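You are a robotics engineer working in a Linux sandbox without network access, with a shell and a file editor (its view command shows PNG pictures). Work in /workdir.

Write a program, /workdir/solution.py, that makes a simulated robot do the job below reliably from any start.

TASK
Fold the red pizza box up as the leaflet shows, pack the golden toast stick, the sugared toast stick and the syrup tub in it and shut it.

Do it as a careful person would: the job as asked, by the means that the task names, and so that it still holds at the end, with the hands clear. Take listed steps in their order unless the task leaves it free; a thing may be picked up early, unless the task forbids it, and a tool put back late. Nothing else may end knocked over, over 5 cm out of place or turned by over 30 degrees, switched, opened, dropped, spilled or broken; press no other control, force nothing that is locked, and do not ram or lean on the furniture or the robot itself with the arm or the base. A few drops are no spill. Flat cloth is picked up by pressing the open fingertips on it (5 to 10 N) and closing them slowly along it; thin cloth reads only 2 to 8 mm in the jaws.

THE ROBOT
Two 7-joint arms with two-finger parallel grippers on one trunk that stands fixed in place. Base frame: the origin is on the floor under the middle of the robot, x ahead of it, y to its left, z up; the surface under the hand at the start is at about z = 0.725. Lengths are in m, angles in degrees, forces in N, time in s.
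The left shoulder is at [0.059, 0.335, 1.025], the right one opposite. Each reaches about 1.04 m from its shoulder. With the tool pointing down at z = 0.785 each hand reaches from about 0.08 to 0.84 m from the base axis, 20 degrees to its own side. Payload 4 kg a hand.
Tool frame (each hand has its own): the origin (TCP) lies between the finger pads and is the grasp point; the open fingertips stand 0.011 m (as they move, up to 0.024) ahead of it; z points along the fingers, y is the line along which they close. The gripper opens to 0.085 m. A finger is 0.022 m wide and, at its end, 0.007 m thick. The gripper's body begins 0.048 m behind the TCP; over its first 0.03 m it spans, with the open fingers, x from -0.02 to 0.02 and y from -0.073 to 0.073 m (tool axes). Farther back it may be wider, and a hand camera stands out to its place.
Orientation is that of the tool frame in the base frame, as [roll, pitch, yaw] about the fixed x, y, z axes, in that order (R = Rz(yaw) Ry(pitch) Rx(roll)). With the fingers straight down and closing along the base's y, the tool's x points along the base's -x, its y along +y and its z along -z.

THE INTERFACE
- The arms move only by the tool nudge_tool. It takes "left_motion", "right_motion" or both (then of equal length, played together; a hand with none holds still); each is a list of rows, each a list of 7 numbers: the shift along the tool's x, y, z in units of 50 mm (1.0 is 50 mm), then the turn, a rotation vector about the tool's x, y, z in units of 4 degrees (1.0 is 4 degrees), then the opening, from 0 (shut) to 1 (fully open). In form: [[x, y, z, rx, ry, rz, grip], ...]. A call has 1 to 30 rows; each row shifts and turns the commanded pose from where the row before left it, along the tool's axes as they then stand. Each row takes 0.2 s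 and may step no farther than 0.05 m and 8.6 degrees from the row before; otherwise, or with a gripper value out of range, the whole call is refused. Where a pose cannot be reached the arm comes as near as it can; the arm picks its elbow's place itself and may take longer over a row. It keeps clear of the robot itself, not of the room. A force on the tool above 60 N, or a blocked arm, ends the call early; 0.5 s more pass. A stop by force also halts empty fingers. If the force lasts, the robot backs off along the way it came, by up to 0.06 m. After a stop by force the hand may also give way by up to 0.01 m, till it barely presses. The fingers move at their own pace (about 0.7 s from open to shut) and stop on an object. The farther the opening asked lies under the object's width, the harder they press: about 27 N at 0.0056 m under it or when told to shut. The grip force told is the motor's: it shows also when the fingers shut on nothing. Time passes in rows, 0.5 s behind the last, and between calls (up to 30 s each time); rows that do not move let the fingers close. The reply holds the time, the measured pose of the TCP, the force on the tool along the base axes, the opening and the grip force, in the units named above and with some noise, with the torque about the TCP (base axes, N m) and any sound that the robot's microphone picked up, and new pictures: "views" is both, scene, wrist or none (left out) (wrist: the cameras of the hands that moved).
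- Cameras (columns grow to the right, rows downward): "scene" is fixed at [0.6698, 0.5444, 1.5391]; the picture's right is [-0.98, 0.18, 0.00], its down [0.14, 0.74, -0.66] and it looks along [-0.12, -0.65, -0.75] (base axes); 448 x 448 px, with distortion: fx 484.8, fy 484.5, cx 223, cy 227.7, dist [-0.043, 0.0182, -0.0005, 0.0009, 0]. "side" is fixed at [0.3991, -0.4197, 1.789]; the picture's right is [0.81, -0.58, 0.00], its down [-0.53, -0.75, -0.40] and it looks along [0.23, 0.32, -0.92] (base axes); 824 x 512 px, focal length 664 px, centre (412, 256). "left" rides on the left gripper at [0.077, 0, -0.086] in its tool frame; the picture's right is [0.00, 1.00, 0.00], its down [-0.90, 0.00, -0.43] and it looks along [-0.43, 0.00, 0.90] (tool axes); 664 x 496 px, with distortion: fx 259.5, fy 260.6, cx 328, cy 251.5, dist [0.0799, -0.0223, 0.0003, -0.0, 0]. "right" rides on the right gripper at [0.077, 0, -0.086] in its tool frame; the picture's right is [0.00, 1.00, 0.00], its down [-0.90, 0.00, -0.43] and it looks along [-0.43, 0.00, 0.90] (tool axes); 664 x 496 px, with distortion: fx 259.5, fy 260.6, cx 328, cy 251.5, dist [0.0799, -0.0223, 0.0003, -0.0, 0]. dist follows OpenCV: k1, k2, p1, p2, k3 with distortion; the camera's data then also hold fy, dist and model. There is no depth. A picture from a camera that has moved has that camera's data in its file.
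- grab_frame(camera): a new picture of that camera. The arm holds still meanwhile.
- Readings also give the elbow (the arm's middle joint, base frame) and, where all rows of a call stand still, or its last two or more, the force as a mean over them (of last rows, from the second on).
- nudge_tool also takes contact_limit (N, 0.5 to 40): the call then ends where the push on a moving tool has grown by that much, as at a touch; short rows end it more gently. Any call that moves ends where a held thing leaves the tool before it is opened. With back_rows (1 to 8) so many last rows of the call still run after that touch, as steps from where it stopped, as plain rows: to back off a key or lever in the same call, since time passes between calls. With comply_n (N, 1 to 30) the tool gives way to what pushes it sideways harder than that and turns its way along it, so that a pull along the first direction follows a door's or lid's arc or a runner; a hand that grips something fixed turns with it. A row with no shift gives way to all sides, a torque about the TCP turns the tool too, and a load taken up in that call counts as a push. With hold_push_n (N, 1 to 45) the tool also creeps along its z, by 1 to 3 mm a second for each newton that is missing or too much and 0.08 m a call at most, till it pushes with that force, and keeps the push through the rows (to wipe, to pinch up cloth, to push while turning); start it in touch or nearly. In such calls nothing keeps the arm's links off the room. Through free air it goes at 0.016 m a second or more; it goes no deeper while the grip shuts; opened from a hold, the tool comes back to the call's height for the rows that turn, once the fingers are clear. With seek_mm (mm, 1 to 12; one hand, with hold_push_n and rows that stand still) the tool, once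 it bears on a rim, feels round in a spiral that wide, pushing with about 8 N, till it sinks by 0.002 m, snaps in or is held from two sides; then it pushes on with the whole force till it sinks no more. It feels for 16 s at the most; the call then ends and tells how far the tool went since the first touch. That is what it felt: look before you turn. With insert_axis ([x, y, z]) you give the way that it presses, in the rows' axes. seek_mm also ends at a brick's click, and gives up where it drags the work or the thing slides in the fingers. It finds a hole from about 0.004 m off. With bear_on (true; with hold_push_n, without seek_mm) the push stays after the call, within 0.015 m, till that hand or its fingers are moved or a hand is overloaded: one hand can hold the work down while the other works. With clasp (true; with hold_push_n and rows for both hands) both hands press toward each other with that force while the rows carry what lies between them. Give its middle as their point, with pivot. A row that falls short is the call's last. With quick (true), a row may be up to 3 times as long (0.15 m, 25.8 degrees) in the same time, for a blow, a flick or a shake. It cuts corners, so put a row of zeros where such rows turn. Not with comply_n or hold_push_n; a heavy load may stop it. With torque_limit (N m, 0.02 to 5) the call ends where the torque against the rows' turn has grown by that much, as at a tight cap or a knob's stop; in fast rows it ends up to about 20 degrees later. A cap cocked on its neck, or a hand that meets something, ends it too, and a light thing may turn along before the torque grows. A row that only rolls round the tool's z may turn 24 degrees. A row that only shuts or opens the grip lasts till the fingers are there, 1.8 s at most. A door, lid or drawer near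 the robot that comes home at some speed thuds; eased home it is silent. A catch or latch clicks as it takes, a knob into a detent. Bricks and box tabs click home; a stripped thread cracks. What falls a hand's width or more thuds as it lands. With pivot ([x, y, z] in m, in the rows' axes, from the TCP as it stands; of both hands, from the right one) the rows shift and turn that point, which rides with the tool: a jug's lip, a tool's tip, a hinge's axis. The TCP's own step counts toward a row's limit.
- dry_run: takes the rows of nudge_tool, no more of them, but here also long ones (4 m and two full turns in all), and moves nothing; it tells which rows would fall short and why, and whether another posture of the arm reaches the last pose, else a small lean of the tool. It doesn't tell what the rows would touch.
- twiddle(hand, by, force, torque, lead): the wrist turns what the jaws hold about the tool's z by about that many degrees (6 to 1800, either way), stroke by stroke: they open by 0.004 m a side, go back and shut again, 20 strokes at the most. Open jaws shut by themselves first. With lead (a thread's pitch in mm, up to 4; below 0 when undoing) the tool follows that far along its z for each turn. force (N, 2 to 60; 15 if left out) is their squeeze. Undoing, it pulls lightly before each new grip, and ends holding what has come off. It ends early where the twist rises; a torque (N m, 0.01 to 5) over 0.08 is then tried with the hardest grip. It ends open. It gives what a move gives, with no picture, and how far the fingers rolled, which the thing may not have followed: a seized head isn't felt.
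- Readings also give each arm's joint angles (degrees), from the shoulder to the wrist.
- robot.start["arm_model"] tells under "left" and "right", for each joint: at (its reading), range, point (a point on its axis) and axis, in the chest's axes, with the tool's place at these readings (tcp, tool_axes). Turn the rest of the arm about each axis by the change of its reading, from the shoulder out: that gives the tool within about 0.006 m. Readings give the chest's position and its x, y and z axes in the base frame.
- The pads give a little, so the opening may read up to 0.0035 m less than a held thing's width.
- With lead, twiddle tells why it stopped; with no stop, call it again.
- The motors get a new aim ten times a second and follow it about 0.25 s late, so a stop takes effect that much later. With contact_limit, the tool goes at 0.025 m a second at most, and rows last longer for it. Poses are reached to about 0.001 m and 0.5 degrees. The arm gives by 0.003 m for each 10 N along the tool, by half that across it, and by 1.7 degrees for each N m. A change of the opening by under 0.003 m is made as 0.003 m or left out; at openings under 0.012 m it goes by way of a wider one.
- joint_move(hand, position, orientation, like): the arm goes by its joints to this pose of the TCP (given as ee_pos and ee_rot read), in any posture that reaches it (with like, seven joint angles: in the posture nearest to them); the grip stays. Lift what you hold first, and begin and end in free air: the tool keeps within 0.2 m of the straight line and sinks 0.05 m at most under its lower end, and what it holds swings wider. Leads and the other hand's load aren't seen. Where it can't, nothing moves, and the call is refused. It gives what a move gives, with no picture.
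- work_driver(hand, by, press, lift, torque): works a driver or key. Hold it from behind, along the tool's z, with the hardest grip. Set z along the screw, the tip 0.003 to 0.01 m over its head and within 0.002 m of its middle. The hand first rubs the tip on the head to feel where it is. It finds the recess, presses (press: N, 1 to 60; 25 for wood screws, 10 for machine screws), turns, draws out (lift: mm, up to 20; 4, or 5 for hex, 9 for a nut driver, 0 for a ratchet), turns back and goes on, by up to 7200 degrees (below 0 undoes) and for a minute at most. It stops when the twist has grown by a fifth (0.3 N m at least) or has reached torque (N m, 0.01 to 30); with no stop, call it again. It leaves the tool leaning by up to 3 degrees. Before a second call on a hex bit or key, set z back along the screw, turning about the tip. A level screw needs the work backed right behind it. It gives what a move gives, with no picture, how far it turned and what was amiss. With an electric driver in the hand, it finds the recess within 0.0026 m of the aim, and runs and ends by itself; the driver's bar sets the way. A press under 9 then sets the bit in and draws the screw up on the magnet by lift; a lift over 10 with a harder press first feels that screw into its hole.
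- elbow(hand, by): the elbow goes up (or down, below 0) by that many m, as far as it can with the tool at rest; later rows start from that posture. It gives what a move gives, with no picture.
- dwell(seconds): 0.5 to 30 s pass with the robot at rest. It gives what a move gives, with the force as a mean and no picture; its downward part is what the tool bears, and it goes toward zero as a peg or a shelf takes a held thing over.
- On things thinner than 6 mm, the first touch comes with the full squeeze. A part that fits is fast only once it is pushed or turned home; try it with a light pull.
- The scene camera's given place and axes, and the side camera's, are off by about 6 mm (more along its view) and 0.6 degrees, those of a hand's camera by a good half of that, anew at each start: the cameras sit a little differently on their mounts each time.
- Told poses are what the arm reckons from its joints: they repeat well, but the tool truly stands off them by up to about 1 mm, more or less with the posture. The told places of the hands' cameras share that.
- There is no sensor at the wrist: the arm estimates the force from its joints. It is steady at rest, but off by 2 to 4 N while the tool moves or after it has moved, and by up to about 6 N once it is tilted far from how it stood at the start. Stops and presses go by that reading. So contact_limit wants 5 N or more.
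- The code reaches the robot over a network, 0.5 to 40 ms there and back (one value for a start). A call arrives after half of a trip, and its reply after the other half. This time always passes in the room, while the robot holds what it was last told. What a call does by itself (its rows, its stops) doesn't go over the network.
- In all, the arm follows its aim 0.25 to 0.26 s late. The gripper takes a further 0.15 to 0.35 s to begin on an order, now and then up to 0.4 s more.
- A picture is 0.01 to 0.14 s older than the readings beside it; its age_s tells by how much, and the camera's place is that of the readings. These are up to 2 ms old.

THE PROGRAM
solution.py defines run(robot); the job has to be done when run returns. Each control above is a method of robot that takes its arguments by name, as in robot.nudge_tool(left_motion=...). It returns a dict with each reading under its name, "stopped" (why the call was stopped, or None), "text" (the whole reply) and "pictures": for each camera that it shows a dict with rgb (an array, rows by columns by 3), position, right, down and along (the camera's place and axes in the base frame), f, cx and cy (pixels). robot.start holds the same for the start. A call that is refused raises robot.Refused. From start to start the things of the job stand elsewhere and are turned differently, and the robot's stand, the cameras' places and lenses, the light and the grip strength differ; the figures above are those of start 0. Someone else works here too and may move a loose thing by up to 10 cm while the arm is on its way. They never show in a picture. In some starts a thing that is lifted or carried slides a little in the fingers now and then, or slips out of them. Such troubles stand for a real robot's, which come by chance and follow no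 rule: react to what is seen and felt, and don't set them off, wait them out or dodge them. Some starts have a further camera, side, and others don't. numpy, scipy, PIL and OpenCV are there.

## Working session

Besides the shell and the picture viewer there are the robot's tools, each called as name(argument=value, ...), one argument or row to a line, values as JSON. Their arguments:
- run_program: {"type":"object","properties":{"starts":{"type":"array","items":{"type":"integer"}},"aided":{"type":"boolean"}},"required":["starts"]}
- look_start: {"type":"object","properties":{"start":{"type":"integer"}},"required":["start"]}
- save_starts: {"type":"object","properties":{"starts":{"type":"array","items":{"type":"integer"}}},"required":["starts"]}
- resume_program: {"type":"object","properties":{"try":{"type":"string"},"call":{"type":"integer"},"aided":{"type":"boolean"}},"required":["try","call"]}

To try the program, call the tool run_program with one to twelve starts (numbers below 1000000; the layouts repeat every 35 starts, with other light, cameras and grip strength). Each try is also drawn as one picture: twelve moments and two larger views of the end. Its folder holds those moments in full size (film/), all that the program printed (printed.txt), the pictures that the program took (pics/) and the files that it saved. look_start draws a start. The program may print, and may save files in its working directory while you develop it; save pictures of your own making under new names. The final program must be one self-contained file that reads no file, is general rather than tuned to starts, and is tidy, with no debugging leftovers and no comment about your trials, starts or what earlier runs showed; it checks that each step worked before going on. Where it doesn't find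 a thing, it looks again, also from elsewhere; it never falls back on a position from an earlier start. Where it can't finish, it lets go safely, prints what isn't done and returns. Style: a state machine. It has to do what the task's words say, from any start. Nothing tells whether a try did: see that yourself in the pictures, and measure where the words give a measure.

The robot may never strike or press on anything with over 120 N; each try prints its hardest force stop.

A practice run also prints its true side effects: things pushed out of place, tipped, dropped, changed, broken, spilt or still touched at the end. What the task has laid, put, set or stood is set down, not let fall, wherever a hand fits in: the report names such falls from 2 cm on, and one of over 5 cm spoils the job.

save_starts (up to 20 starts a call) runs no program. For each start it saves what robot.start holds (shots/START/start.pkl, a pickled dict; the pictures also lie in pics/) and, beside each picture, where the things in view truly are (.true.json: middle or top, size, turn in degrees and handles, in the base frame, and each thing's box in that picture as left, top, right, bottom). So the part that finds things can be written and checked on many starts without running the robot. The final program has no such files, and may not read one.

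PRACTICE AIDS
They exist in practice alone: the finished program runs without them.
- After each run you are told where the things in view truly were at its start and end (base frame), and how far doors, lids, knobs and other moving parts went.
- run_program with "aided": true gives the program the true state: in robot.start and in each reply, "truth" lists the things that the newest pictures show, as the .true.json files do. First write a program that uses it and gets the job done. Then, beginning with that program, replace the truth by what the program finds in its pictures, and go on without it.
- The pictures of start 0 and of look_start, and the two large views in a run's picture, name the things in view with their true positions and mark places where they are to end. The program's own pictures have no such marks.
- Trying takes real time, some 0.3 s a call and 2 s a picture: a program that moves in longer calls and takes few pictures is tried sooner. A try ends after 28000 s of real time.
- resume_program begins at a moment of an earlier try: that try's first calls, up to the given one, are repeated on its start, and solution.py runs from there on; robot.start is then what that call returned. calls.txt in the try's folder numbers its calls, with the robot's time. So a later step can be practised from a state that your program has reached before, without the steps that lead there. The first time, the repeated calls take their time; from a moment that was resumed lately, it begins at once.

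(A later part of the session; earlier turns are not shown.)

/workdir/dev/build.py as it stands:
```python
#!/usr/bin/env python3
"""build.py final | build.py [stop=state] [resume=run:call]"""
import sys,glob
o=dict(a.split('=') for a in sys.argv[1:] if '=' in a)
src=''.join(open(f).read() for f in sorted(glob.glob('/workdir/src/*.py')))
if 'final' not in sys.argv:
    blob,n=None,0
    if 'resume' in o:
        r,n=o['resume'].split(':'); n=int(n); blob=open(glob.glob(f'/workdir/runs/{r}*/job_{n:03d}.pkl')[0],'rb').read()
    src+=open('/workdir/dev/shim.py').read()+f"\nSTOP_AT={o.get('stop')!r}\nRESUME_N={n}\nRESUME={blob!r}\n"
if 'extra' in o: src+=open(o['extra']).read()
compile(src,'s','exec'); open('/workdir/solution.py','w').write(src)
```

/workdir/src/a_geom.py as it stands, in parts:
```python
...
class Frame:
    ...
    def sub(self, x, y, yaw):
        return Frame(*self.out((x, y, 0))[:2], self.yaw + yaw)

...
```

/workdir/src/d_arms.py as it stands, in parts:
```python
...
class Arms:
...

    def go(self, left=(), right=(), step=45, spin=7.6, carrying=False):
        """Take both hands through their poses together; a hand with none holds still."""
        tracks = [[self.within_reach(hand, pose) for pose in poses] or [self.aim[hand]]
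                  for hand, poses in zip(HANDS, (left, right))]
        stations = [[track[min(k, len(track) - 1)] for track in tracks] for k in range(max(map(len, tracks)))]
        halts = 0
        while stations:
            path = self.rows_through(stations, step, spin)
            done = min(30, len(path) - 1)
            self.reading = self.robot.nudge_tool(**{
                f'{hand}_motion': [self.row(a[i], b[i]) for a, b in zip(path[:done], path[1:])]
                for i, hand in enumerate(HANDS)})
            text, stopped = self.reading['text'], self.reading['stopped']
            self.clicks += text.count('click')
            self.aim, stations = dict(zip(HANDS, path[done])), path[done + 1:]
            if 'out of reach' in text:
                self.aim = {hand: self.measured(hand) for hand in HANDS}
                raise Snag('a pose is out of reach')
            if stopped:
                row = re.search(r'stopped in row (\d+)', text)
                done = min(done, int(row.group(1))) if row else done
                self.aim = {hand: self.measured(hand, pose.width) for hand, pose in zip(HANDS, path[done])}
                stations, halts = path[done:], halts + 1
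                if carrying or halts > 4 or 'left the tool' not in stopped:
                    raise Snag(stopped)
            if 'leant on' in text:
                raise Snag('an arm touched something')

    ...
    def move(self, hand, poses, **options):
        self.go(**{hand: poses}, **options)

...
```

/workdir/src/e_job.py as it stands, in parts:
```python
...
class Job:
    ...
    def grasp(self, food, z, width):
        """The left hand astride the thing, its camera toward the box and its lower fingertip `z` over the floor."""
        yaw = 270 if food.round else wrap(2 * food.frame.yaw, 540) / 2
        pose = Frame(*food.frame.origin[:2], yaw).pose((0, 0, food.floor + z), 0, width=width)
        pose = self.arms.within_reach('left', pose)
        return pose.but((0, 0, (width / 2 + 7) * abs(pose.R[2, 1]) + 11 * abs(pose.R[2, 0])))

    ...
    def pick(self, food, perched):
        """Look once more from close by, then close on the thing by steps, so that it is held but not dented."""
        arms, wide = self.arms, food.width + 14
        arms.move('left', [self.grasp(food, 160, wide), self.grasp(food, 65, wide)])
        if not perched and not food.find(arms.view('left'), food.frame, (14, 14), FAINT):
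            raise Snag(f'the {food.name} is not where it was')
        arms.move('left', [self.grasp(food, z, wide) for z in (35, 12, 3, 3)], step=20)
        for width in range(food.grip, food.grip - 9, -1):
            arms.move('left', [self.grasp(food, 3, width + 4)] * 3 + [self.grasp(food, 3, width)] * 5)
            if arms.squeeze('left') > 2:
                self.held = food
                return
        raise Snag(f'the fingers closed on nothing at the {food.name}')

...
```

run_program(
  starts=[10,11,13,18,19,21],
  aided=true,
)

```text
start 10: the program ran to its end; ended at 718 s after 381 calls; force stops 0; side effects: none; picture: runs/061_start10/film.png
truly, at the start (base frame, m): red pizza box middle [0.588, -0.243, 0.726], turned -162.0 degrees; golden toast stick middle [0.608, 0.126, 0.743], turned 100.0 degrees; red pizza box inside top [0.589, -0.245, 0.728], turned -162.0 degrees; sugared toast stick middle [0.549, 0.119, 0.743], turned 91.0 degrees; syrup tub middle [0.484, 0.112, 0.747], turned 96.0 degrees; red pizza box right side middle [0.491, -0.275, 0.726], turned to -0.0 degrees (shut 90.0, open 0.0); red pizza box right front ear middle [0.458, -0.172, 0.726], turned to -0.0 degrees (shut 90.0, open 0.0); red pizza box front wall middle [0.555, -0.141, 0.726], turned to -0.0 degrees (shut 90.0, open 0.0); red pizza box right back ear middle [0.524, -0.376, 0.726], turned to 0.0 degrees (shut 90.0, open 0.0); red pizza box wall top middle [0.546, -0.114, 0.726], turned to -0.0 degrees (shut 90.0, open 0.0); red pizza box inner wall middle [0.538, -0.086, 0.726], turned to 0.0 degrees (shut 90.0, open 0.0); red pizza box back wall middle [0.621, -0.345, 0.726], turned to -0.0 degrees (shut 90.0, open 0.0); purple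 straw middle [0.57, 0.25, 0.8], turned 0.0 degrees; red pizza box left side middle [0.686, -0.212, 0.726], turned to -0.0 degrees (shut 90.0, open 0.0); red pizza box left front ear middle [0.652, -0.109, 0.726], turned to -0.0 degrees (shut 90.0, open 0.0); yellow straw middle [0.62, 0.25, 0.8], turned 0.0 degrees
truly, at the end (base frame, m): red pizza box middle [0.512, -0.075, 0.726], turned 178.0 degrees; golden toast stick middle [0.561, -0.079, 0.738], turned 87.0 degrees; red pizza box inside top [0.512, -0.076, 0.728], turned 178.0 degrees; sugared toast stick middle [0.517, -0.074, 0.738], turned 88.0 degrees; syrup tub middle [0.473, -0.074, 0.742], turned -175.0 degrees; purple straw middle [0.57, 0.25, 0.8], turned 0.0 degrees; red pizza box lid middle [0.512, -0.082, 0.777], turned to 92.6 degrees (shut 90.0, open 0.0); red pizza box right lid wing middle [0.443, -0.077, 0.757], turned to 96.9 degrees (shut 90.0, open 0.0); red pizza box wall top middle [0.515, 0.004, 0.778], turned to 87.6 degrees (shut 90.0, open 0.0); red pizza box right side middle [0.436, -0.073, 0.752], turned to 89.3 degrees (shut 90.0, open 0.0); red pizza box right back ear middle [0.462, -0.152, 0.752], turned to 89.4 degrees (shut 90.0, open 0.0); red pizza box lid flap middle [0.514, -0.004, 0.756], turned to 87.1 degrees (shut 90.0, open 0.0); yellow straw middle [0.62, 0.25, 0.8], turned 0.0 degrees; red pizza box right front ear middle [0.467, 0.005, 0.752], turned to 89.6 degrees (shut 90.0, open 0.0); red pizza box back wall middle [0.51, -0.157, 0.752], turned to 87.7 degrees (shut 90.0, open 0.0); red pizza box inner wall middle [0.515, 0.0, 0.753], turned to 91.6 degrees (shut 90.0, open 0.0)
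truly, parts that move: red pizza box right side turns from 90 (shut) to 0 (open) degrees: -0 at the start, -0 to 146 on the way, 89.3 at the end; red pizza box right front ear turns from 90 (shut) to 0 (open) degrees: -0 at the start, -27.1 to 154.3 on the way, 89.6 at the end; red pizza box front wall turns from 90 (shut) to 0 (open) degrees: -0 at the start, -0 to 90.7 on the way, 89.4 at the end; red pizza box right back ear turns from 90 (shut) to 0 (open) degrees: 0 at the start, -27 to 162.9 on the way, 89.4 at the end; red pizza box wall top turns from 90 (shut) to 0 (open) degrees: -0 at the start, -0 to 89.3 on the way, 87.6 at the end; red pizza box inner wall turns from 90 (shut) to 0 (open) degrees: 0 at the start, 0 to 121.4 on the way, 91.6 at the end; red pizza box back wall turns from 90 (shut) to 0 (open) degrees: -0 at the start, -1.3 to 90.6 on the way, 87.7 at the end; red pizza box left side turns from 90 (shut) to 0 (open) degrees: -0 at the start, -0 to 141.9 on the way, 89.6 at the end
DONE None

start 11: the program ran to its end; ended at 754 s after 403 calls; force stops 0; side effects: none; picture: runs/061_start11/film.png
truly, at the start (base frame, m): red pizza box middle [0.562, -0.142, 0.726], turned 174.0 degrees; golden toast stick middle [0.657, 0.131, 0.743], turned 85.0 degrees; red pizza box inside top [0.562, -0.143, 0.728], turned 174.0 degrees; sugared toast stick middle [0.598, 0.14, 0.743], turned 76.0 degrees; syrup tub middle [0.533, 0.15, 0.747], turned 81.0 degrees; purple straw middle [0.62, 0.35, 0.8], turned 0.0 degrees; yellow straw middle [0.67, 0.35, 0.8], turned 0.0 degrees; red pizza box right back ear middle [0.449, -0.237, 0.726], turned to 0.0 degrees (shut 90.0, open 0.0); red pizza box back wall middle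 [0.55, -0.248, 0.726], turned to -0.0 degrees (shut 90.0, open 0.0); red pizza box right side middle [0.46, -0.131, 0.726], turned to -0.0 degrees (shut 90.0, open 0.0); green straw middle [0.72, 0.35, 0.8], turned 0.0 degrees; red pizza box right lid wing middle [0.448, -0.343, 0.726], turned to 0.0 degrees (shut 90.0, open 0.0); red pizza box lid middle [0.539, -0.35, 0.726], turned to 0.0 degrees (shut 90.0, open 0.0); serving slate middle [0.593, 0.141, 0.729], turned 81.0 degrees; red pizza box left back ear middle [0.652, -0.259, 0.726], turned to 0.0 degrees (shut 90.0, open 0.0); straw holder middle [0.67, 0.35, 0.741], turned 0.0 degrees
truly, at the end (base frame, m): red pizza box middle [0.513, -0.065, 0.726], turned 177.0 degrees; golden toast stick middle [0.561, -0.071, 0.738], turned 85.0 degrees; red pizza box inside top [0.513, -0.067, 0.728], turned 177.0 degrees; sugared toast stick middle [0.518, -0.065, 0.738], turned 86.0 degrees; syrup tub middle [0.474, -0.064, 0.742], turned 173.0 degrees; red pizza box lid middle [0.512, -0.072, 0.778], turned to 91.8 degrees (shut 90.0, open 0.0); red pizza box right lid wing middle [0.443, -0.065, 0.758], turned to 95.8 degrees (shut 90.0, open 0.0); red pizza box wall top middle [0.517, 0.013, 0.778], turned to 88.7 degrees (shut 90.0, open 0.0); red pizza box right side middle [0.436, -0.061, 0.752], turned to 89.2 degrees (shut 90.0, open 0.0); red pizza box right back ear middle [0.46, -0.141, 0.752], turned to 89.5 degrees (shut 90.0, open 0.0); red pizza box lid flap middle [0.516, 0.005, 0.757], turned to 88.0 degrees (shut 90.0, open 0.0); red pizza box back wall middle [0.508, -0.148, 0.752], turned to 88.2 degrees (shut 90.0, open 0.0); red pizza box right front ear middle [0.469, 0.016, 0.752],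 turned to 89.6 degrees (shut 90.0, open 0.0); red pizza box inner wall middle [0.517, 0.009, 0.752], turned to 90.5 degrees (shut 90.0, open 0.0); red pizza box front wall middle [0.517, 0.016, 0.752], turned to 89.4 degrees (shut 90.0, open 0.0); red pizza box left lid wing middle [0.584, -0.072, 0.758], turned to 91.2 degrees (shut 90.0, open 0.0)
truly, parts that move: red pizza box right back ear turns from 90 (shut) to 0 (open) degrees: 0 at the start, -20.4 to 162.9 on the way, 89.5 at the end; red pizza box back wall turns from 90 (shut) to 0 (open) degrees: -0 at the start, -1.4 to 90.6 on the way, 88.2 at the end; red pizza box right side turns from 90 (shut) to 0 (open) degrees: -0 at the start, -0 to 143.6 on the way, 89.2 at the end; red pizza box right lid wing turns from 90 (shut) to 0 (open) degrees: 0 at the start, 0 to 163.8 on the way, 95.8 at the end; red pizza box lid turns from 90 (shut) to 0 (open) degrees: 0 at the start, -0.4 to 91.8 on the way, 91.8 at the end; red pizza box left back ear turns from 90 (shut) to 0 (open) degrees: 0 at the start, -16.2 to 147.8 on the way, 89.5 at the end; red pizza box left side turns from 90 (shut) to 0 (open) degrees: -0 at the start, -0 to 142.1 on the way, 89.4 at the end; red pizza box right front ear turns from 90 (shut) to 0 (open) degrees: -0 at the start, -20.4 to 155.6 on the way, 89.6 at the end
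DONE None

start 13: the program ran to its end; ended at 721 s after 379 calls; force stops 0; side effects: none; picture: runs/061_start13/film.png
truly, at the start (base frame, m): red pizza box middle [0.665, -0.09, 0.726], turned 177.0 degrees; golden toast stick middle [0.561, 0.198, 0.743], turned -68.0 degrees; red pizza box inside top [0.665, -0.092, 0.728], turned 177.0 degrees; sugared toast stick middle [0.618, 0.217, 0.743], turned -77.0 degrees; syrup tub middle [0.68, 0.237, 0.747], turned -72.0 degrees; purple straw middle [0.67, 0.35, 0.8], turned 0.0 degrees; red pizza box right back ear middle [0.558, -0.192, 0.726], turned to 0.0 degrees (shut 90.0, open 0.0); yellow straw middle [0.72, 0.35, 0.8], turned 0.0 degrees; red pizza box right lid wing middle [0.564, -0.298, 0.726], turned to 0.0 degrees (shut 90.0, open 0.0); red pizza box right side middle [0.563, -0.086, 0.726], turned to -0.0 degrees (shut 90.0, open 0.0); green straw middle [0.77, 0.35, 0.8], turned 0.0 degrees; red pizza box back wall middle [0.66, -0.197, 0.726], turned to -0.0 degrees (shut 90.0, open 0.0); purple straw cap middle [0.655, 0.42, 0.735], turned -90.0 degrees; serving slate middle [0.623, 0.218, 0.729], turned -72.0 degrees; red pizza box lid middle [0.656, -0.299, 0.726], turned to 0.0 degrees (shut 90.0, open 0.0); straw holder middle [0.72, 0.35, 0.741], turned 0.0 degrees
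truly, at the end (base frame, m): red pizza box middle [0.512, -0.065, 0.726], turned 179.0 degrees; golden toast stick middle [0.562, -0.068, 0.738], turned -92.0 degrees; red pizza box inside top [0.512, -0.066, 0.728], turned 179.0 degrees; sugared toast stick middle [0.518, -0.062, 0.738], turned -91.0 degrees; syrup tub middle [0.475, -0.066, 0.742], turned 17.0 degrees; red pizza box lid middle [0.512, -0.072, 0.778], turned to 92.1 degrees (shut 90.0, open 0.0); red pizza box right lid wing middle [0.442, -0.067, 0.758], turned to 96.1 degrees (shut 90.0, open 0.0); red pizza box wall top middle [0.514, 0.014, 0.778], turned to 88.7 degrees (shut 90.0, open 0.0); red pizza box right side middle [0.435, -0.063, 0.752], turned to 89.2 degrees (shut 90.0, open 0.0); red pizza box right back ear middle [0.462, -0.142, 0.752], turned to 89.4 degrees (shut 90.0, open 0.0); red pizza box lid flap middle [0.514, 0.005, 0.758], turned to 87.5 degrees (shut 90.0, open 0.0); red pizza box back wall middle [0.51, -0.147, 0.752], turned to 87.5 degrees (shut 90.0, open 0.0); red pizza box right front ear middle [0.466, 0.015, 0.752], turned to 89.6 degrees (shut 90.0, open 0.0); red pizza box inner wall middle [0.514, 0.01, 0.752], turned to 90.5 degrees (shut 90.0, open 0.0); red pizza box front wall middle [0.514, 0.017, 0.752], turned to 89.4 degrees (shut 90.0, open 0.0); red pizza box left lid wing middle [0.584, -0.07, 0.758], turned to 90.8 degrees (shut 90.0, open 0.0)
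truly, parts that move: red pizza box right back ear turns from 90 (shut) to 0 (open) degrees: 0 at the start, -19 to 160 on the way, 89.4 at the end; red pizza box right lid wing turns from 90 (shut) to 0 (open) degrees: 0 at the start, 0 to 164.4 on the way, 96.1 at the end; red pizza box right side turns from 90 (shut) to 0 (open) degrees: -0 at the start, -0 to 143.1 on the way, 89.2 at the end; red pizza box back wall turns from 90 (shut) to 0 (open) degrees: -0 at the start, -1.5 to 90.5 on the way, 87.5 at the end; red pizza box lid turns from 90 (shut) to 0 (open) degrees: 0 at the start, -0.5 to 92.1 on the way, 92.1 at the end; red pizza box right front ear turns from 90 (shut) to 0 (open) degrees: -0 at the start, -19.1 to 155.7 on the way, 89.6 at the end; red pizza box lid flap turns from 90 (shut) to 0 (open) degrees: 0 at the start, 0 to 104.6 on the way, 87.5 at the end; red pizza box left back ear turns from 90 (shut) to 0 (open) degrees: 0 at the start, -14.1 to 149.5 on the way, 89.4 at the end
DONE None

start 18: the program ran to its end; ended at 716 s after 379 calls; force stops 0; side effects: none; picture: runs/061_start18/film.png
truly, at the start (base frame, m): red pizza box middle [0.514, -0.193, 0.726], turned -152.0 degrees; golden toast stick middle [0.539, 0.106, 0.743], turned -84.0 degrees; red pizza box inside top [0.515, -0.195, 0.728], turned -152.0 degrees; sugared toast stick middle [0.599, 0.108, 0.743], turned -93.0 degrees; syrup tub middle [0.664, 0.111, 0.747], turned -88.0 degrees; purple straw middle [0.57, 0.25, 0.8], turned 0.0 degrees; red pizza box back wall middle [0.565, -0.288, 0.726], turned to -0.0 degrees (shut 90.0, open 0.0); yellow straw middle [0.62, 0.25, 0.8], turned 0.0 degrees; red pizza box right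 back ear middle [0.475, -0.336, 0.726], turned to 0.0 degrees (shut 90.0, open 0.0); red pizza box lid middle [0.613, -0.377, 0.726], turned to 0.0 degrees (shut 90.0, open 0.0); red pizza box right lid wing middle [0.534, -0.424, 0.726], turned to 0.0 degrees (shut 90.0, open 0.0); green straw middle [0.67, 0.25, 0.8], turned 0.0 degrees; red pizza box left back ear middle [0.654, -0.239, 0.726], turned to 0.0 degrees (shut 90.0, open 0.0); red pizza box right side middle [0.424, -0.242, 0.726], turned to -0.0 degrees (shut 90.0, open 0.0); red pizza box left lid wing middle [0.695, -0.337, 0.726], turned to 0.0 degrees (shut 90.0, open 0.0); red pizza box left side middle [0.604, -0.145, 0.726], turned to -0.0 degrees (shut 90.0, open 0.0)
truly, at the end (base frame, m): red pizza box middle [0.514, -0.084, 0.726], turned 179.0 degrees; golden toast stick middle [0.562, -0.088, 0.738], turned -92.0 degrees; red pizza box inside top [0.514, -0.085, 0.728], turned 179.0 degrees; sugared toast stick middle [0.518, -0.082, 0.738], turned -91.0 degrees; syrup tub middle [0.476, -0.082, 0.742], turned 2.0 degrees; red pizza box lid middle [0.514, -0.09, 0.778], turned to 91.8 degrees (shut 90.0, open 0.0); purple straw middle [0.57, 0.25, 0.8], turned 0.0 degrees; red pizza box right lid wing middle [0.444, -0.086, 0.758], turned to 96.9 degrees (shut 90.0, open 0.0); red pizza box wall top middle [0.515, -0.005, 0.778], turned to 89.1 degrees (shut 90.0, open 0.0); red pizza box right side middle [0.437, -0.082, 0.752], turned to 89.2 degrees (shut 90.0, open 0.0); red pizza box right back ear middle [0.464, -0.161, 0.752], turned to 89.4 degrees (shut 90.0, open 0.0); red pizza box lid flap middle [0.515, -0.013, 0.757], turned to 88.0 degrees (shut 90.0, open 0.0); red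 pizza box right front ear middle [0.468, -0.005, 0.752], turned to 89.6 degrees (shut 90.0, open 0.0); red pizza box back wall middle [0.513, -0.166, 0.752], turned to 87.9 degrees (shut 90.0, open 0.0); yellow straw middle [0.62, 0.25, 0.8], turned 0.0 degrees; red pizza box inner wall middle [0.515, -0.009, 0.752], turned to 90.1 degrees (shut 90.0, open 0.0)
truly, parts that move: red pizza box back wall turns from 90 (shut) to 0 (open) degrees: -0 at the start, -1.1 to 90.5 on the way, 87.9 at the end; red pizza box right back ear turns from 90 (shut) to 0 (open) degrees: 0 at the start, -23.4 to 161 on the way, 89.4 at the end; red pizza box lid turns from 90 (shut) to 0 (open) degrees: 0 at the start, -0.5 to 91.8 on the way, 91.8 at the end; red pizza box right lid wing turns from 90 (shut) to 0 (open) degrees: 0 at the start, 0 to 165.6 on the way, 96.9 at the end; red pizza box left back ear turns from 90 (shut) to 0 (open) degrees: 0 at the start, -14.3 to 149.3 on the way, 89.5 at the end; red pizza box right side turns from 90 (shut) to 0 (open) degrees: -0 at the start, -0 to 144.7 on the way, 89.2 at the end; red pizza box left lid wing turns from 90 (shut) to 0 (open) degrees: 0 at the start, 0 to 162.5 on the way, 90.3 at the end; red pizza box left side turns from 90 (shut) to 0 (open) degrees: -0 at the start, -0 to 141.5 on the way, 89.4 at the end
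DONE None

start 19: the program ran to its end; ended at 720 s after 383 calls; force stops 0; side effects: none; picture: runs/061_start19/film.png
truly, at the start (base frame, m): red pizza box middle [0.569, -0.145, 0.726], turned 144.0 degrees; golden toast stick middle [0.663, 0.168, 0.743], turned 96.0 degrees; red pizza box inside top [0.568, -0.147, 0.728], turned 144.0 degrees; sugared toast stick middle [0.603, 0.166, 0.743], turned 87.0 degrees; syrup tub middle [0.538, 0.163, 0.747], turned 92.0 degrees; purple straw middle [0.62, 0.3, 0.8], turned 0.0 degrees; yellow straw middle [0.67, 0.3, 0.8], turned 0.0 degrees; serving slate middle [0.598, 0.166, 0.729], turned 92.0 degrees; green straw middle [0.72, 0.3, 0.8], turned 0.0 degrees; straw holder middle [0.67, 0.3, 0.741], turned 0.0 degrees; red pizza box right back ear middle [0.424, -0.171, 0.726], turned to 0.0 degrees (shut 90.0, open 0.0); red pizza box right front ear middle [0.551, 0.002, 0.726], turned to -0.0 degrees (shut 90.0, open 0.0); purple straw cap middle [0.605, 0.37, 0.735], turned -90.0 degrees; red pizza box back wall middle [0.506, -0.232, 0.726], turned to -0.0 degrees (shut 90.0, open 0.0); red pizza box right side middle [0.487, -0.085, 0.726], turned to -0.0 degrees (shut 90.0, open 0.0); red pizza box right lid wing middle [0.369, -0.262, 0.726], turned to 0.0 degrees (shut 90.0, open 0.0)
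truly, at the end (base frame, m): red pizza box middle [0.511, -0.066, 0.726], turned 179.0 degrees; golden toast stick middle [0.559, -0.069, 0.738], turned 88.0 degrees; red pizza box inside top [0.511, -0.068, 0.728], turned 179.0 degrees; sugared toast stick middle [0.516, -0.065, 0.738], turned 89.0 degrees; syrup tub middle [0.473, -0.065, 0.742], turned -179.0 degrees; red pizza box lid middle [0.511, -0.072, 0.778], turned to 91.7 degrees (shut 90.0, open 0.0); red pizza box right lid wing middle [0.441, -0.068, 0.758], turned to 95.9 degrees (shut 90.0, open 0.0); red pizza box wall top middle [0.513, 0.013, 0.778], turned to 88.9 degrees (shut 90.0, open 0.0); red pizza box right side middle [0.435, -0.064, 0.752], turned to 89.2 degrees (shut 90.0, open 0.0); red pizza box right back ear middle [0.461, -0.143, 0.752], turned to 89.5 degrees (shut 90.0, open 0.0); red pizza box lid flap middle [0.513, 0.005, 0.757], turned to 88.1 degrees (shut 90.0, open 0.0); red pizza box back wall middle [0.51, -0.148, 0.752], turned to 88.2 degrees (shut 90.0, open 0.0); red pizza box right front ear middle [0.465, 0.014, 0.752], turned to 89.6 degrees (shut 90.0, open 0.0); red pizza box inner wall middle [0.513, 0.009, 0.752], turned to 90.3 degrees (shut 90.0, open 0.0); red pizza box front wall middle [0.513, 0.016, 0.752], turned to 89.4 degrees (shut 90.0, open 0.0); red pizza box left lid wing middle [0.583, -0.071, 0.758], turned to 90.6 degrees (shut 90.0, open 0.0)
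truly, parts that move: red pizza box right back ear turns from 90 (shut) to 0 (open) degrees: 0 at the start, -24.6 to 160.5 on the way, 89.5 at the end; red pizza box right front ear turns from 90 (shut) to 0 (open) degrees: -0 at the start, -24.7 to 153.4 on the way, 89.6 at the end; red pizza box back wall turns from 90 (shut) to 0 (open) degrees: -0 at the start, -1.5 to 90.6 on the way, 88.2 at the end; red pizza box right side turns from 90 (shut) to 0 (open) degrees: -0 at the start, -0 to 145.1 on the way, 89.2 at the end; red pizza box right lid wing turns from 90 (shut) to 0 (open) degrees: 0 at the start, 0 to 164 on the way, 95.9 at the end; red pizza box lid turns from 90 (shut) to 0 (open) degrees: 0 at the start, -0.7 to 91.7 on the way, 91.7 at the end; red pizza box left back ear turns from 90 (shut) to 0 (open) degrees: 0 at the start, -14 to 149.5 on the way, 89.5 at the end; red pizza box left lid wing turns from 90 (shut) to 0 (open) degrees: 0 at the start, 0 to 161.8 on the way, 90.6 at the end
DONE None

start 21: the program ran to its end; ended at 722 s after 378 calls; force stops 0; side effects: none; picture: runs/061_start21/film.png
truly, at the start (base frame, m): red pizza box middle [0.499, -0.097, 0.726], turned 118.0 degrees; golden toast stick middle [0.517, 0.152, 0.743], turned 81.0 degrees; red pizza box inside top [0.497, -0.098, 0.728], turned 118.0 degrees; sugared toast stick middle [0.459, 0.165, 0.743], turned 72.0 degrees; syrup tub middle [0.395, 0.179, 0.747], turned 77.0 degrees; purple straw middle [0.57, 0.35, 0.8], turned 0.0 degrees; red pizza box left side middle [0.547, -0.187, 0.726], turned to -0.0 degrees (shut 90.0, open 0.0); yellow straw middle [0.62, 0.35, 0.8], turned 0.0 degrees; red pizza box left back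 ear middle [0.453, -0.238, 0.726], turned to 0.0 degrees (shut 90.0, open 0.0); red pizza box back wall middle [0.404, -0.149, 0.726], turned to -0.0 degrees (shut 90.0, open 0.0); red pizza box left front ear middle [0.642, -0.136, 0.726], turned to -0.0 degrees (shut 90.0, open 0.0); red pizza box front wall middle [0.593, -0.046, 0.726], turned to -0.0 degrees (shut 90.0, open 0.0); green straw middle [0.67, 0.35, 0.8], turned 0.0 degrees; red pizza box wall top middle [0.618, -0.032, 0.726], turned to -0.0 degrees (shut 90.0, open 0.0); red pizza box right side middle [0.45, -0.008, 0.726], turned to -0.0 degrees (shut 90.0, open 0.0); red pizza box inner wall middle [0.643, -0.019, 0.726], turned to 0.0 degrees (shut 90.0, open 0.0)
truly, at the end (base frame, m): red pizza box middle [0.512, -0.063, 0.726], turned 178.0 degrees; golden toast stick middle [0.561, -0.067, 0.738], turned 86.0 degrees; red pizza box inside top [0.512, -0.065, 0.728], turned 178.0 degrees; sugared toast stick middle [0.517, -0.063, 0.738], turned 88.0 degrees; syrup tub middle [0.474, -0.063, 0.742], turned 166.0 degrees; red pizza box lid middle [0.512, -0.069, 0.778], turned to 91.2 degrees (shut 90.0, open 0.0); red pizza box right lid wing middle [0.442, -0.063, 0.759], turned to 95.4 degrees (shut 90.0, open 0.0); red pizza box wall top middle [0.515, 0.016, 0.778], turned to 87.4 degrees (shut 90.0, open 0.0); red pizza box right side middle [0.435, -0.06, 0.752], turned to 89.2 degrees (shut 90.0, open 0.0); serving slate middle [0.454, 0.166, 0.729], turned 77.0 degrees; purple straw middle [0.57, 0.35, 0.8], turned 0.0 degrees; red pizza box right back ear middle [0.461, -0.14, 0.752], turned to 89.5 degrees (shut 90.0, open 0.0); red pizza box lid flap middle [0.515, 0.008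, 0.758], turned to 88.5 degrees (shut 90.0, open 0.0); red pizza box right front ear middle [0.467, 0.017, 0.752], turned to 89.6 degrees (shut 90.0, open 0.0); red pizza box back wall middle [0.509, -0.145, 0.752], turned to 88.3 degrees (shut 90.0, open 0.0); red pizza box inner wall middle [0.515, 0.012, 0.753], turned to 91.8 degrees (shut 90.0, open 0.0)
truly, parts that move: red pizza box left side turns from 90 (shut) to 0 (open) degrees: -0 at the start, -0 to 144.1 on the way, 89.1 at the end; red pizza box left back ear turns from 90 (shut) to 0 (open) degrees: 0 at the start, -21.7 to 145.5 on the way, 89.5 at the end; red pizza box back wall turns from 90 (shut) to 0 (open) degrees: -0 at the start, -1.5 to 90.6 on the way, 88.3 at the end; red pizza box left front ear turns from 90 (shut) to 0 (open) degrees: -0 at the start, -21.8 to 150.3 on the way, 89.6 at the end; red pizza box front wall turns from 90 (shut) to 0 (open) degrees: -0 at the start, -0.2 to 90.6 on the way, 89.4 at the end; red pizza box wall top turns from 90 (shut) to 0 (open) degrees: -0 at the start, -0 to 88.9 on the way, 87.4 at the end; red pizza box right side turns from 90 (shut) to 0 (open) degrees: -0 at the start, -0 to 142.8 on the way, 89.2 at the end; red pizza box inner wall turns from 90 (shut) to 0 (open) degrees: 0 at the start, 0 to 121.4 on the way, 91.8 at the end
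DONE None
```

```bash
cd /workdir; dev/s 061
```

```text
--- 061_start10
 surve@0 calib@9
     CAL [(227, 2), (252, 2), (279, 5), (210, 3)] [[-2.0, -1.2, -2.9, 0.2, -0.2, -0.4], [2.9, 0.3, -2.8, -0.3, 0.0, 0.1]]
 sides@26 sides@62 sides@98 ears@103 ears@119 ears@138 front@142 front@164 tray@189 lid@194 lid@229 lid@254 lid@279 back@284
     ARM 298 158 [158, 189, 199] [ 297. 116. 1299.] [ 403.1 18.6 1019.7] [ 325.8 -113.9 1268.9] [ 581.2 28.6 1153.7]
 back@299 pack@304 pack@323 pack@343 pack@362 shut@362 shut@377
     SEE 381 right ok (225, 0) at 514 -77 178.4 err 1.6 -1.8 0.4 BW=91(88) L=88(93) LF=69(87) 2.1s
     DONE None
--- 061_start11
 surve@0 calib@9
     CAL [(257, 3), (216, 2), (231, 2), (228, 2)] [[-2.4, -2.8, -6.2, 0.1, -0.1, -0.1], [0.9, -1.5, 2.8, 0.1, 0.3, 0.1]]
 sides@26 sides@60 sides@95 ears@100 ears@116 ears@135 front@139 front@160 tray@184 lid@189 lid@223 lid@248 lid@273 back@278 back@293 pack@298 pack@317 pack@337
     SNAG pack: the fingers closed on nothing at the syrup tub
 pack@359
     FOOD 363 syrup tub (30, 30) False c=0.02 floor 8.0
     GAUGE False floor 8 err 0.9 -0.0 84.0 z 22 tilt 0
 pack@384 shut@384 shut@399
     DONE None
--- 061_start13
 surve@0 calib@9
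     CAL [(249, 2), (228, 3), (225, 2), (197, 1)] [[1.9, 0.4, 4.8, 0.4, 0.1, 0.0], [1.9, 0.8, -1.6, -0.0, 0.2, -0.3]]
 sides@26 sides@61 sides@96 ears@101 ears@117 ears@136 front@140 front@163 tray@187 lid@192 lid@227 lid@251 lid@277 back@282 back@297 pack@302 pack@321 pack@341 pack@360 shut@360 shut@375
     DONE None
--- 061_start18
 surve@0 calib@9
     CAL [(224, 2), (237, 2), (215, 3), (248, 3)] [[-3.3, -0.1, -5.2, -0.1, -0.2, 0.1], [1.2, 1.1, -2.5, -0.1, 0.3, 0.1]]
 sides@26 sides@62 sides@97 ears@102 ears@118 ears@137 front@141 front@163 tray@187 lid@192 lid@227 lid@252 lid@277 back@282 back@297 pack@302 pack@321 pack@341 pack@360 shut@360 shut@375
     DONE None
--- 061_start19
 surve@0 calib@9
     CAL [(234, 6), (210, 3), (213, 2), (207, 0)] [[-2.2, 0.8, 8.7, 0.2, 0.2, 0.1], [1.9, 0.1, -3.5, 0.3, 0.1, 0.2]]
 sides@26 sides@63 sides@98 ears@103 ears@119 ears@139 front@143
     SEE 163 left ok (157, 2) at 515 -150 182.7 err 0.2 -0.8 -0.3 FW=1(0) IW=9(22) 1.3s
 front@166 tray@191 lid@196 lid@231 lid@256 lid@281 back@286 back@301 pack@306 pack@325 pack@345 pack@364 shut@364 shut@379
     DONE None
--- 061_start21
 surve@0 calib@9
     CAL [(210, 0), (197, 3), (210, 0), (213, 4)] [[-0.5, 1.1, -4.8, -0.1, 0.0, -0.2], [-2.8, 1.2, 4.3, -0.3, -0.2, -0.1]]
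 sides@26 sides@60 sides@96 ears@101 ears@116 ears@135 front@139 front@162
     SEE 170 left ok (266, 33) at 513 -146 183.2 err -0.9 4.8 -0.8 0.3s
 tray@186 lid@191 lid@226 lid@250 lid@276 back@281 back@296 pack@301 pack@320 pack@340 pack@359 shut@359 shut@374
     DONE None
```

```bash
cd /workdir; sed -n '/== pack @ 337/,/== shut/p' runs/061_start11/log.txt | grep -v "rise<\|station<" | cut -c1-170 | sed 's/||.*//'; cat dev/show.py
```

```text
== pack @ 337 t=641
  FOOD 341 syrup tub [100  60] True c=0.85 floor 8.0 [534.2 150.1] err 1.2 0.1 89.0 z 22
 [342] 647s pick<pack l [  -8 -221   73] e[ 1  1 -0] F[ 0 -0  0] w60/0 
  FOOD 344 syrup tub (14, 14) True c=0.88 floor 8.0 [533.6 149. ] err 0.6 -1.0 89.0 z 22
 [345] 649s pick<pack l [  -8 -219   11] e[0 1 0] F[ 2 -1 -1] w60/0 
 [346] 651s pick<pack l [  -8 -220   11] e[0 0 0] F[ 2 -1 -1] w41/0 
 [347] 653s pick<pack l [  -8 -220   11] e[1 0 0] F[ 0 -1 -0] w40/0 
 [348] 656s pick<pack l [  -8 -220   11] e[1 0 0] F[ 0 -1 -1] w39/0 
 [349] 658s pick<pack l [  -8 -220   11] e[ 1  0 -0] F[ 0 -1 -0] w38/0 
 [350] 660s pick<pack l [  -8 -220   11] e[ 1  0 -0] F[ 0 -1 -0] w37/0 
 [351] 662s pick<pack l [  -8 -220   11] e[ 1  0 -0] F[ 0 -1 -0] w36/0 
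 [352] 664s pick<pack l [  -8 -220   11] e[ 1  0 -0] F[ 0 -1 -0] w35/0 
 [353] 666s pick<pack l [  -8 -220   10] e[ 1  0 -1] F[ 0 -1 -0] w34/0 
 [354] 668s pick<pack l [  -8 -220   10] e[ 1  0 -1] F[1 0 0] w33/0 
SNAG pack: the fingers closed on nothing at the syrup tub
 [355] 670s release<let_go l [  -8 -220   10] e[0 0 0] F[1 0 0] w33/0 | r [165 359 260] e[0 0 0] F[ 0 -0 -0] w0/25 
 [356] 672s withdraw<let_go l [  -4 -280  200] e[ 1 -0  0] F[ 1 -0 -1] w33/0 | r [162 419 360] e[-0  0 -1] F[-0 -2  0] w0/25 
== pack @ 359 t=679
  FOOD 363 syrup tub (30, 30) False c=0.02 floor 8.0  
  FOOD 363 syrup tub [100  60] True c=0.81 floor 8.0 [616.2 118.4] err 0.2 -0.6 84.0 z 22
 [364] 685s gauge<_gauge2 l [-150 -242  158] e[ 0  0 -0] F[2 1 0] w85/0 
  FOOD 366 syrup tub (30, 30) True c=0.84 floor 8.0 [617.3 119.1] err 1.3 0.1 84.0 z 22
 [367] 686s gauge<_gauge2 l [ -29 -236  159] e[ 1 -0  1] F[ 1 -1  0] w85/0 
  FOOD 369 syrup tub (30, 30) True c=0.85 floor 8.0 [616.4 118.3] err 0.4 -0.7 84.0 z 22
  GAUGE False floor 8 err 0.9 -0.0 84.0 z 22 tilt 0
 [370] 689s pick<pack l [ -93 -195   74] e[ 0 -0  1] F[ 1 -2 -1] w60/0 
  FOOD 372 syrup tub (14, 14) True c=0.94 floor 8.0 [616.9 118.1] err 0.9 -0.9 84.0 z 22
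 [373] 691s pick<pack l [ -92 -194   11] e[ 1 -0  0] F[1 1 1] w60/0 
 [374] 694s pick<pack l [ -93 -193   11] e[-0  0  0] F[1 0 0] w45/20 
 [375] 695s carry<lay l [ -92 -194   49] e[1 0 1] F[ 2 -1 -2] w45/20 
 [376] 700s carry<lay l [38  0 72] e[1 0 0] F[ 0  0 -1] w45/20 
  SEE 378 left ok (158, 4) at 513 -71 176.9 err -0.2 -1.3 -0.1  0.3s
 [379] 703s carry<lay l [38 -1  7] e[ 1 -1  0] F[-0  1  1] w45/20 
 [380] 705s lay<pack l [ 38  -1 101] e[ 1 -1  1] F[-0  1 -1] w52/0 
  SEE 384 left ok (158, 1) at 514 -70 176.9 err 0.6 -0.5 -0.1  0.3s
  FOOD 384 syrup tub (66, 66) True c=1.60 floor 3.0 [475.2 -69.3] err 1.2 -0.3 3.9 z 17
== pack @ 384 t=710
== shut @ 384 t=710
exec(open('/workdir/dev/off.py').read())
ims=[]
for a in sys.argv[1:]:
    if ':' in a: run,a=a.split(':')
    v,c,t,T=load(run,int(a)); t.fit([v],reaches=(4,3,2)); print(a,t.agreement(v)); im=draw(t,v); cv2.putText(im,a,(10,40),0,1.3,(255,255,255),3); ims.append(im)
tile(ims,2 if len(ims)<5 else 3,900 if len(ims)<5 else 640)
```

```bash
cd /workdir; cat > tmp/ed.py <<'EOF'
import sys; sys.path.insert(0,'dev'); from sub import sub
sub('src/d_arms.py',[
("def go(self, left=(), right=(), step=45, spin=7.6, carrying=False):","def go(self, left=(), right=(), step=45, spin=7.6, carrying=False, **limits):"),
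("self.robot.nudge_tool(**{","self.robot.nudge_tool(**limits, **{"),
])
sub('src/e_job.py',[
("""        arms.move('left', [self.grasp(food, z, wide) for z in (35, 12, 3, 3)], step=20)
""","""        arms.move('left', [self.grasp(food, 33, wide)])
        arms.move('left', [self.grasp(food, 3, wide)], step=2, contact_limit=30 if perched else 6)
"""),
])
EOF
python3 tmp/ed.py; python3 dev/build.py
```

```text
(no output)
```

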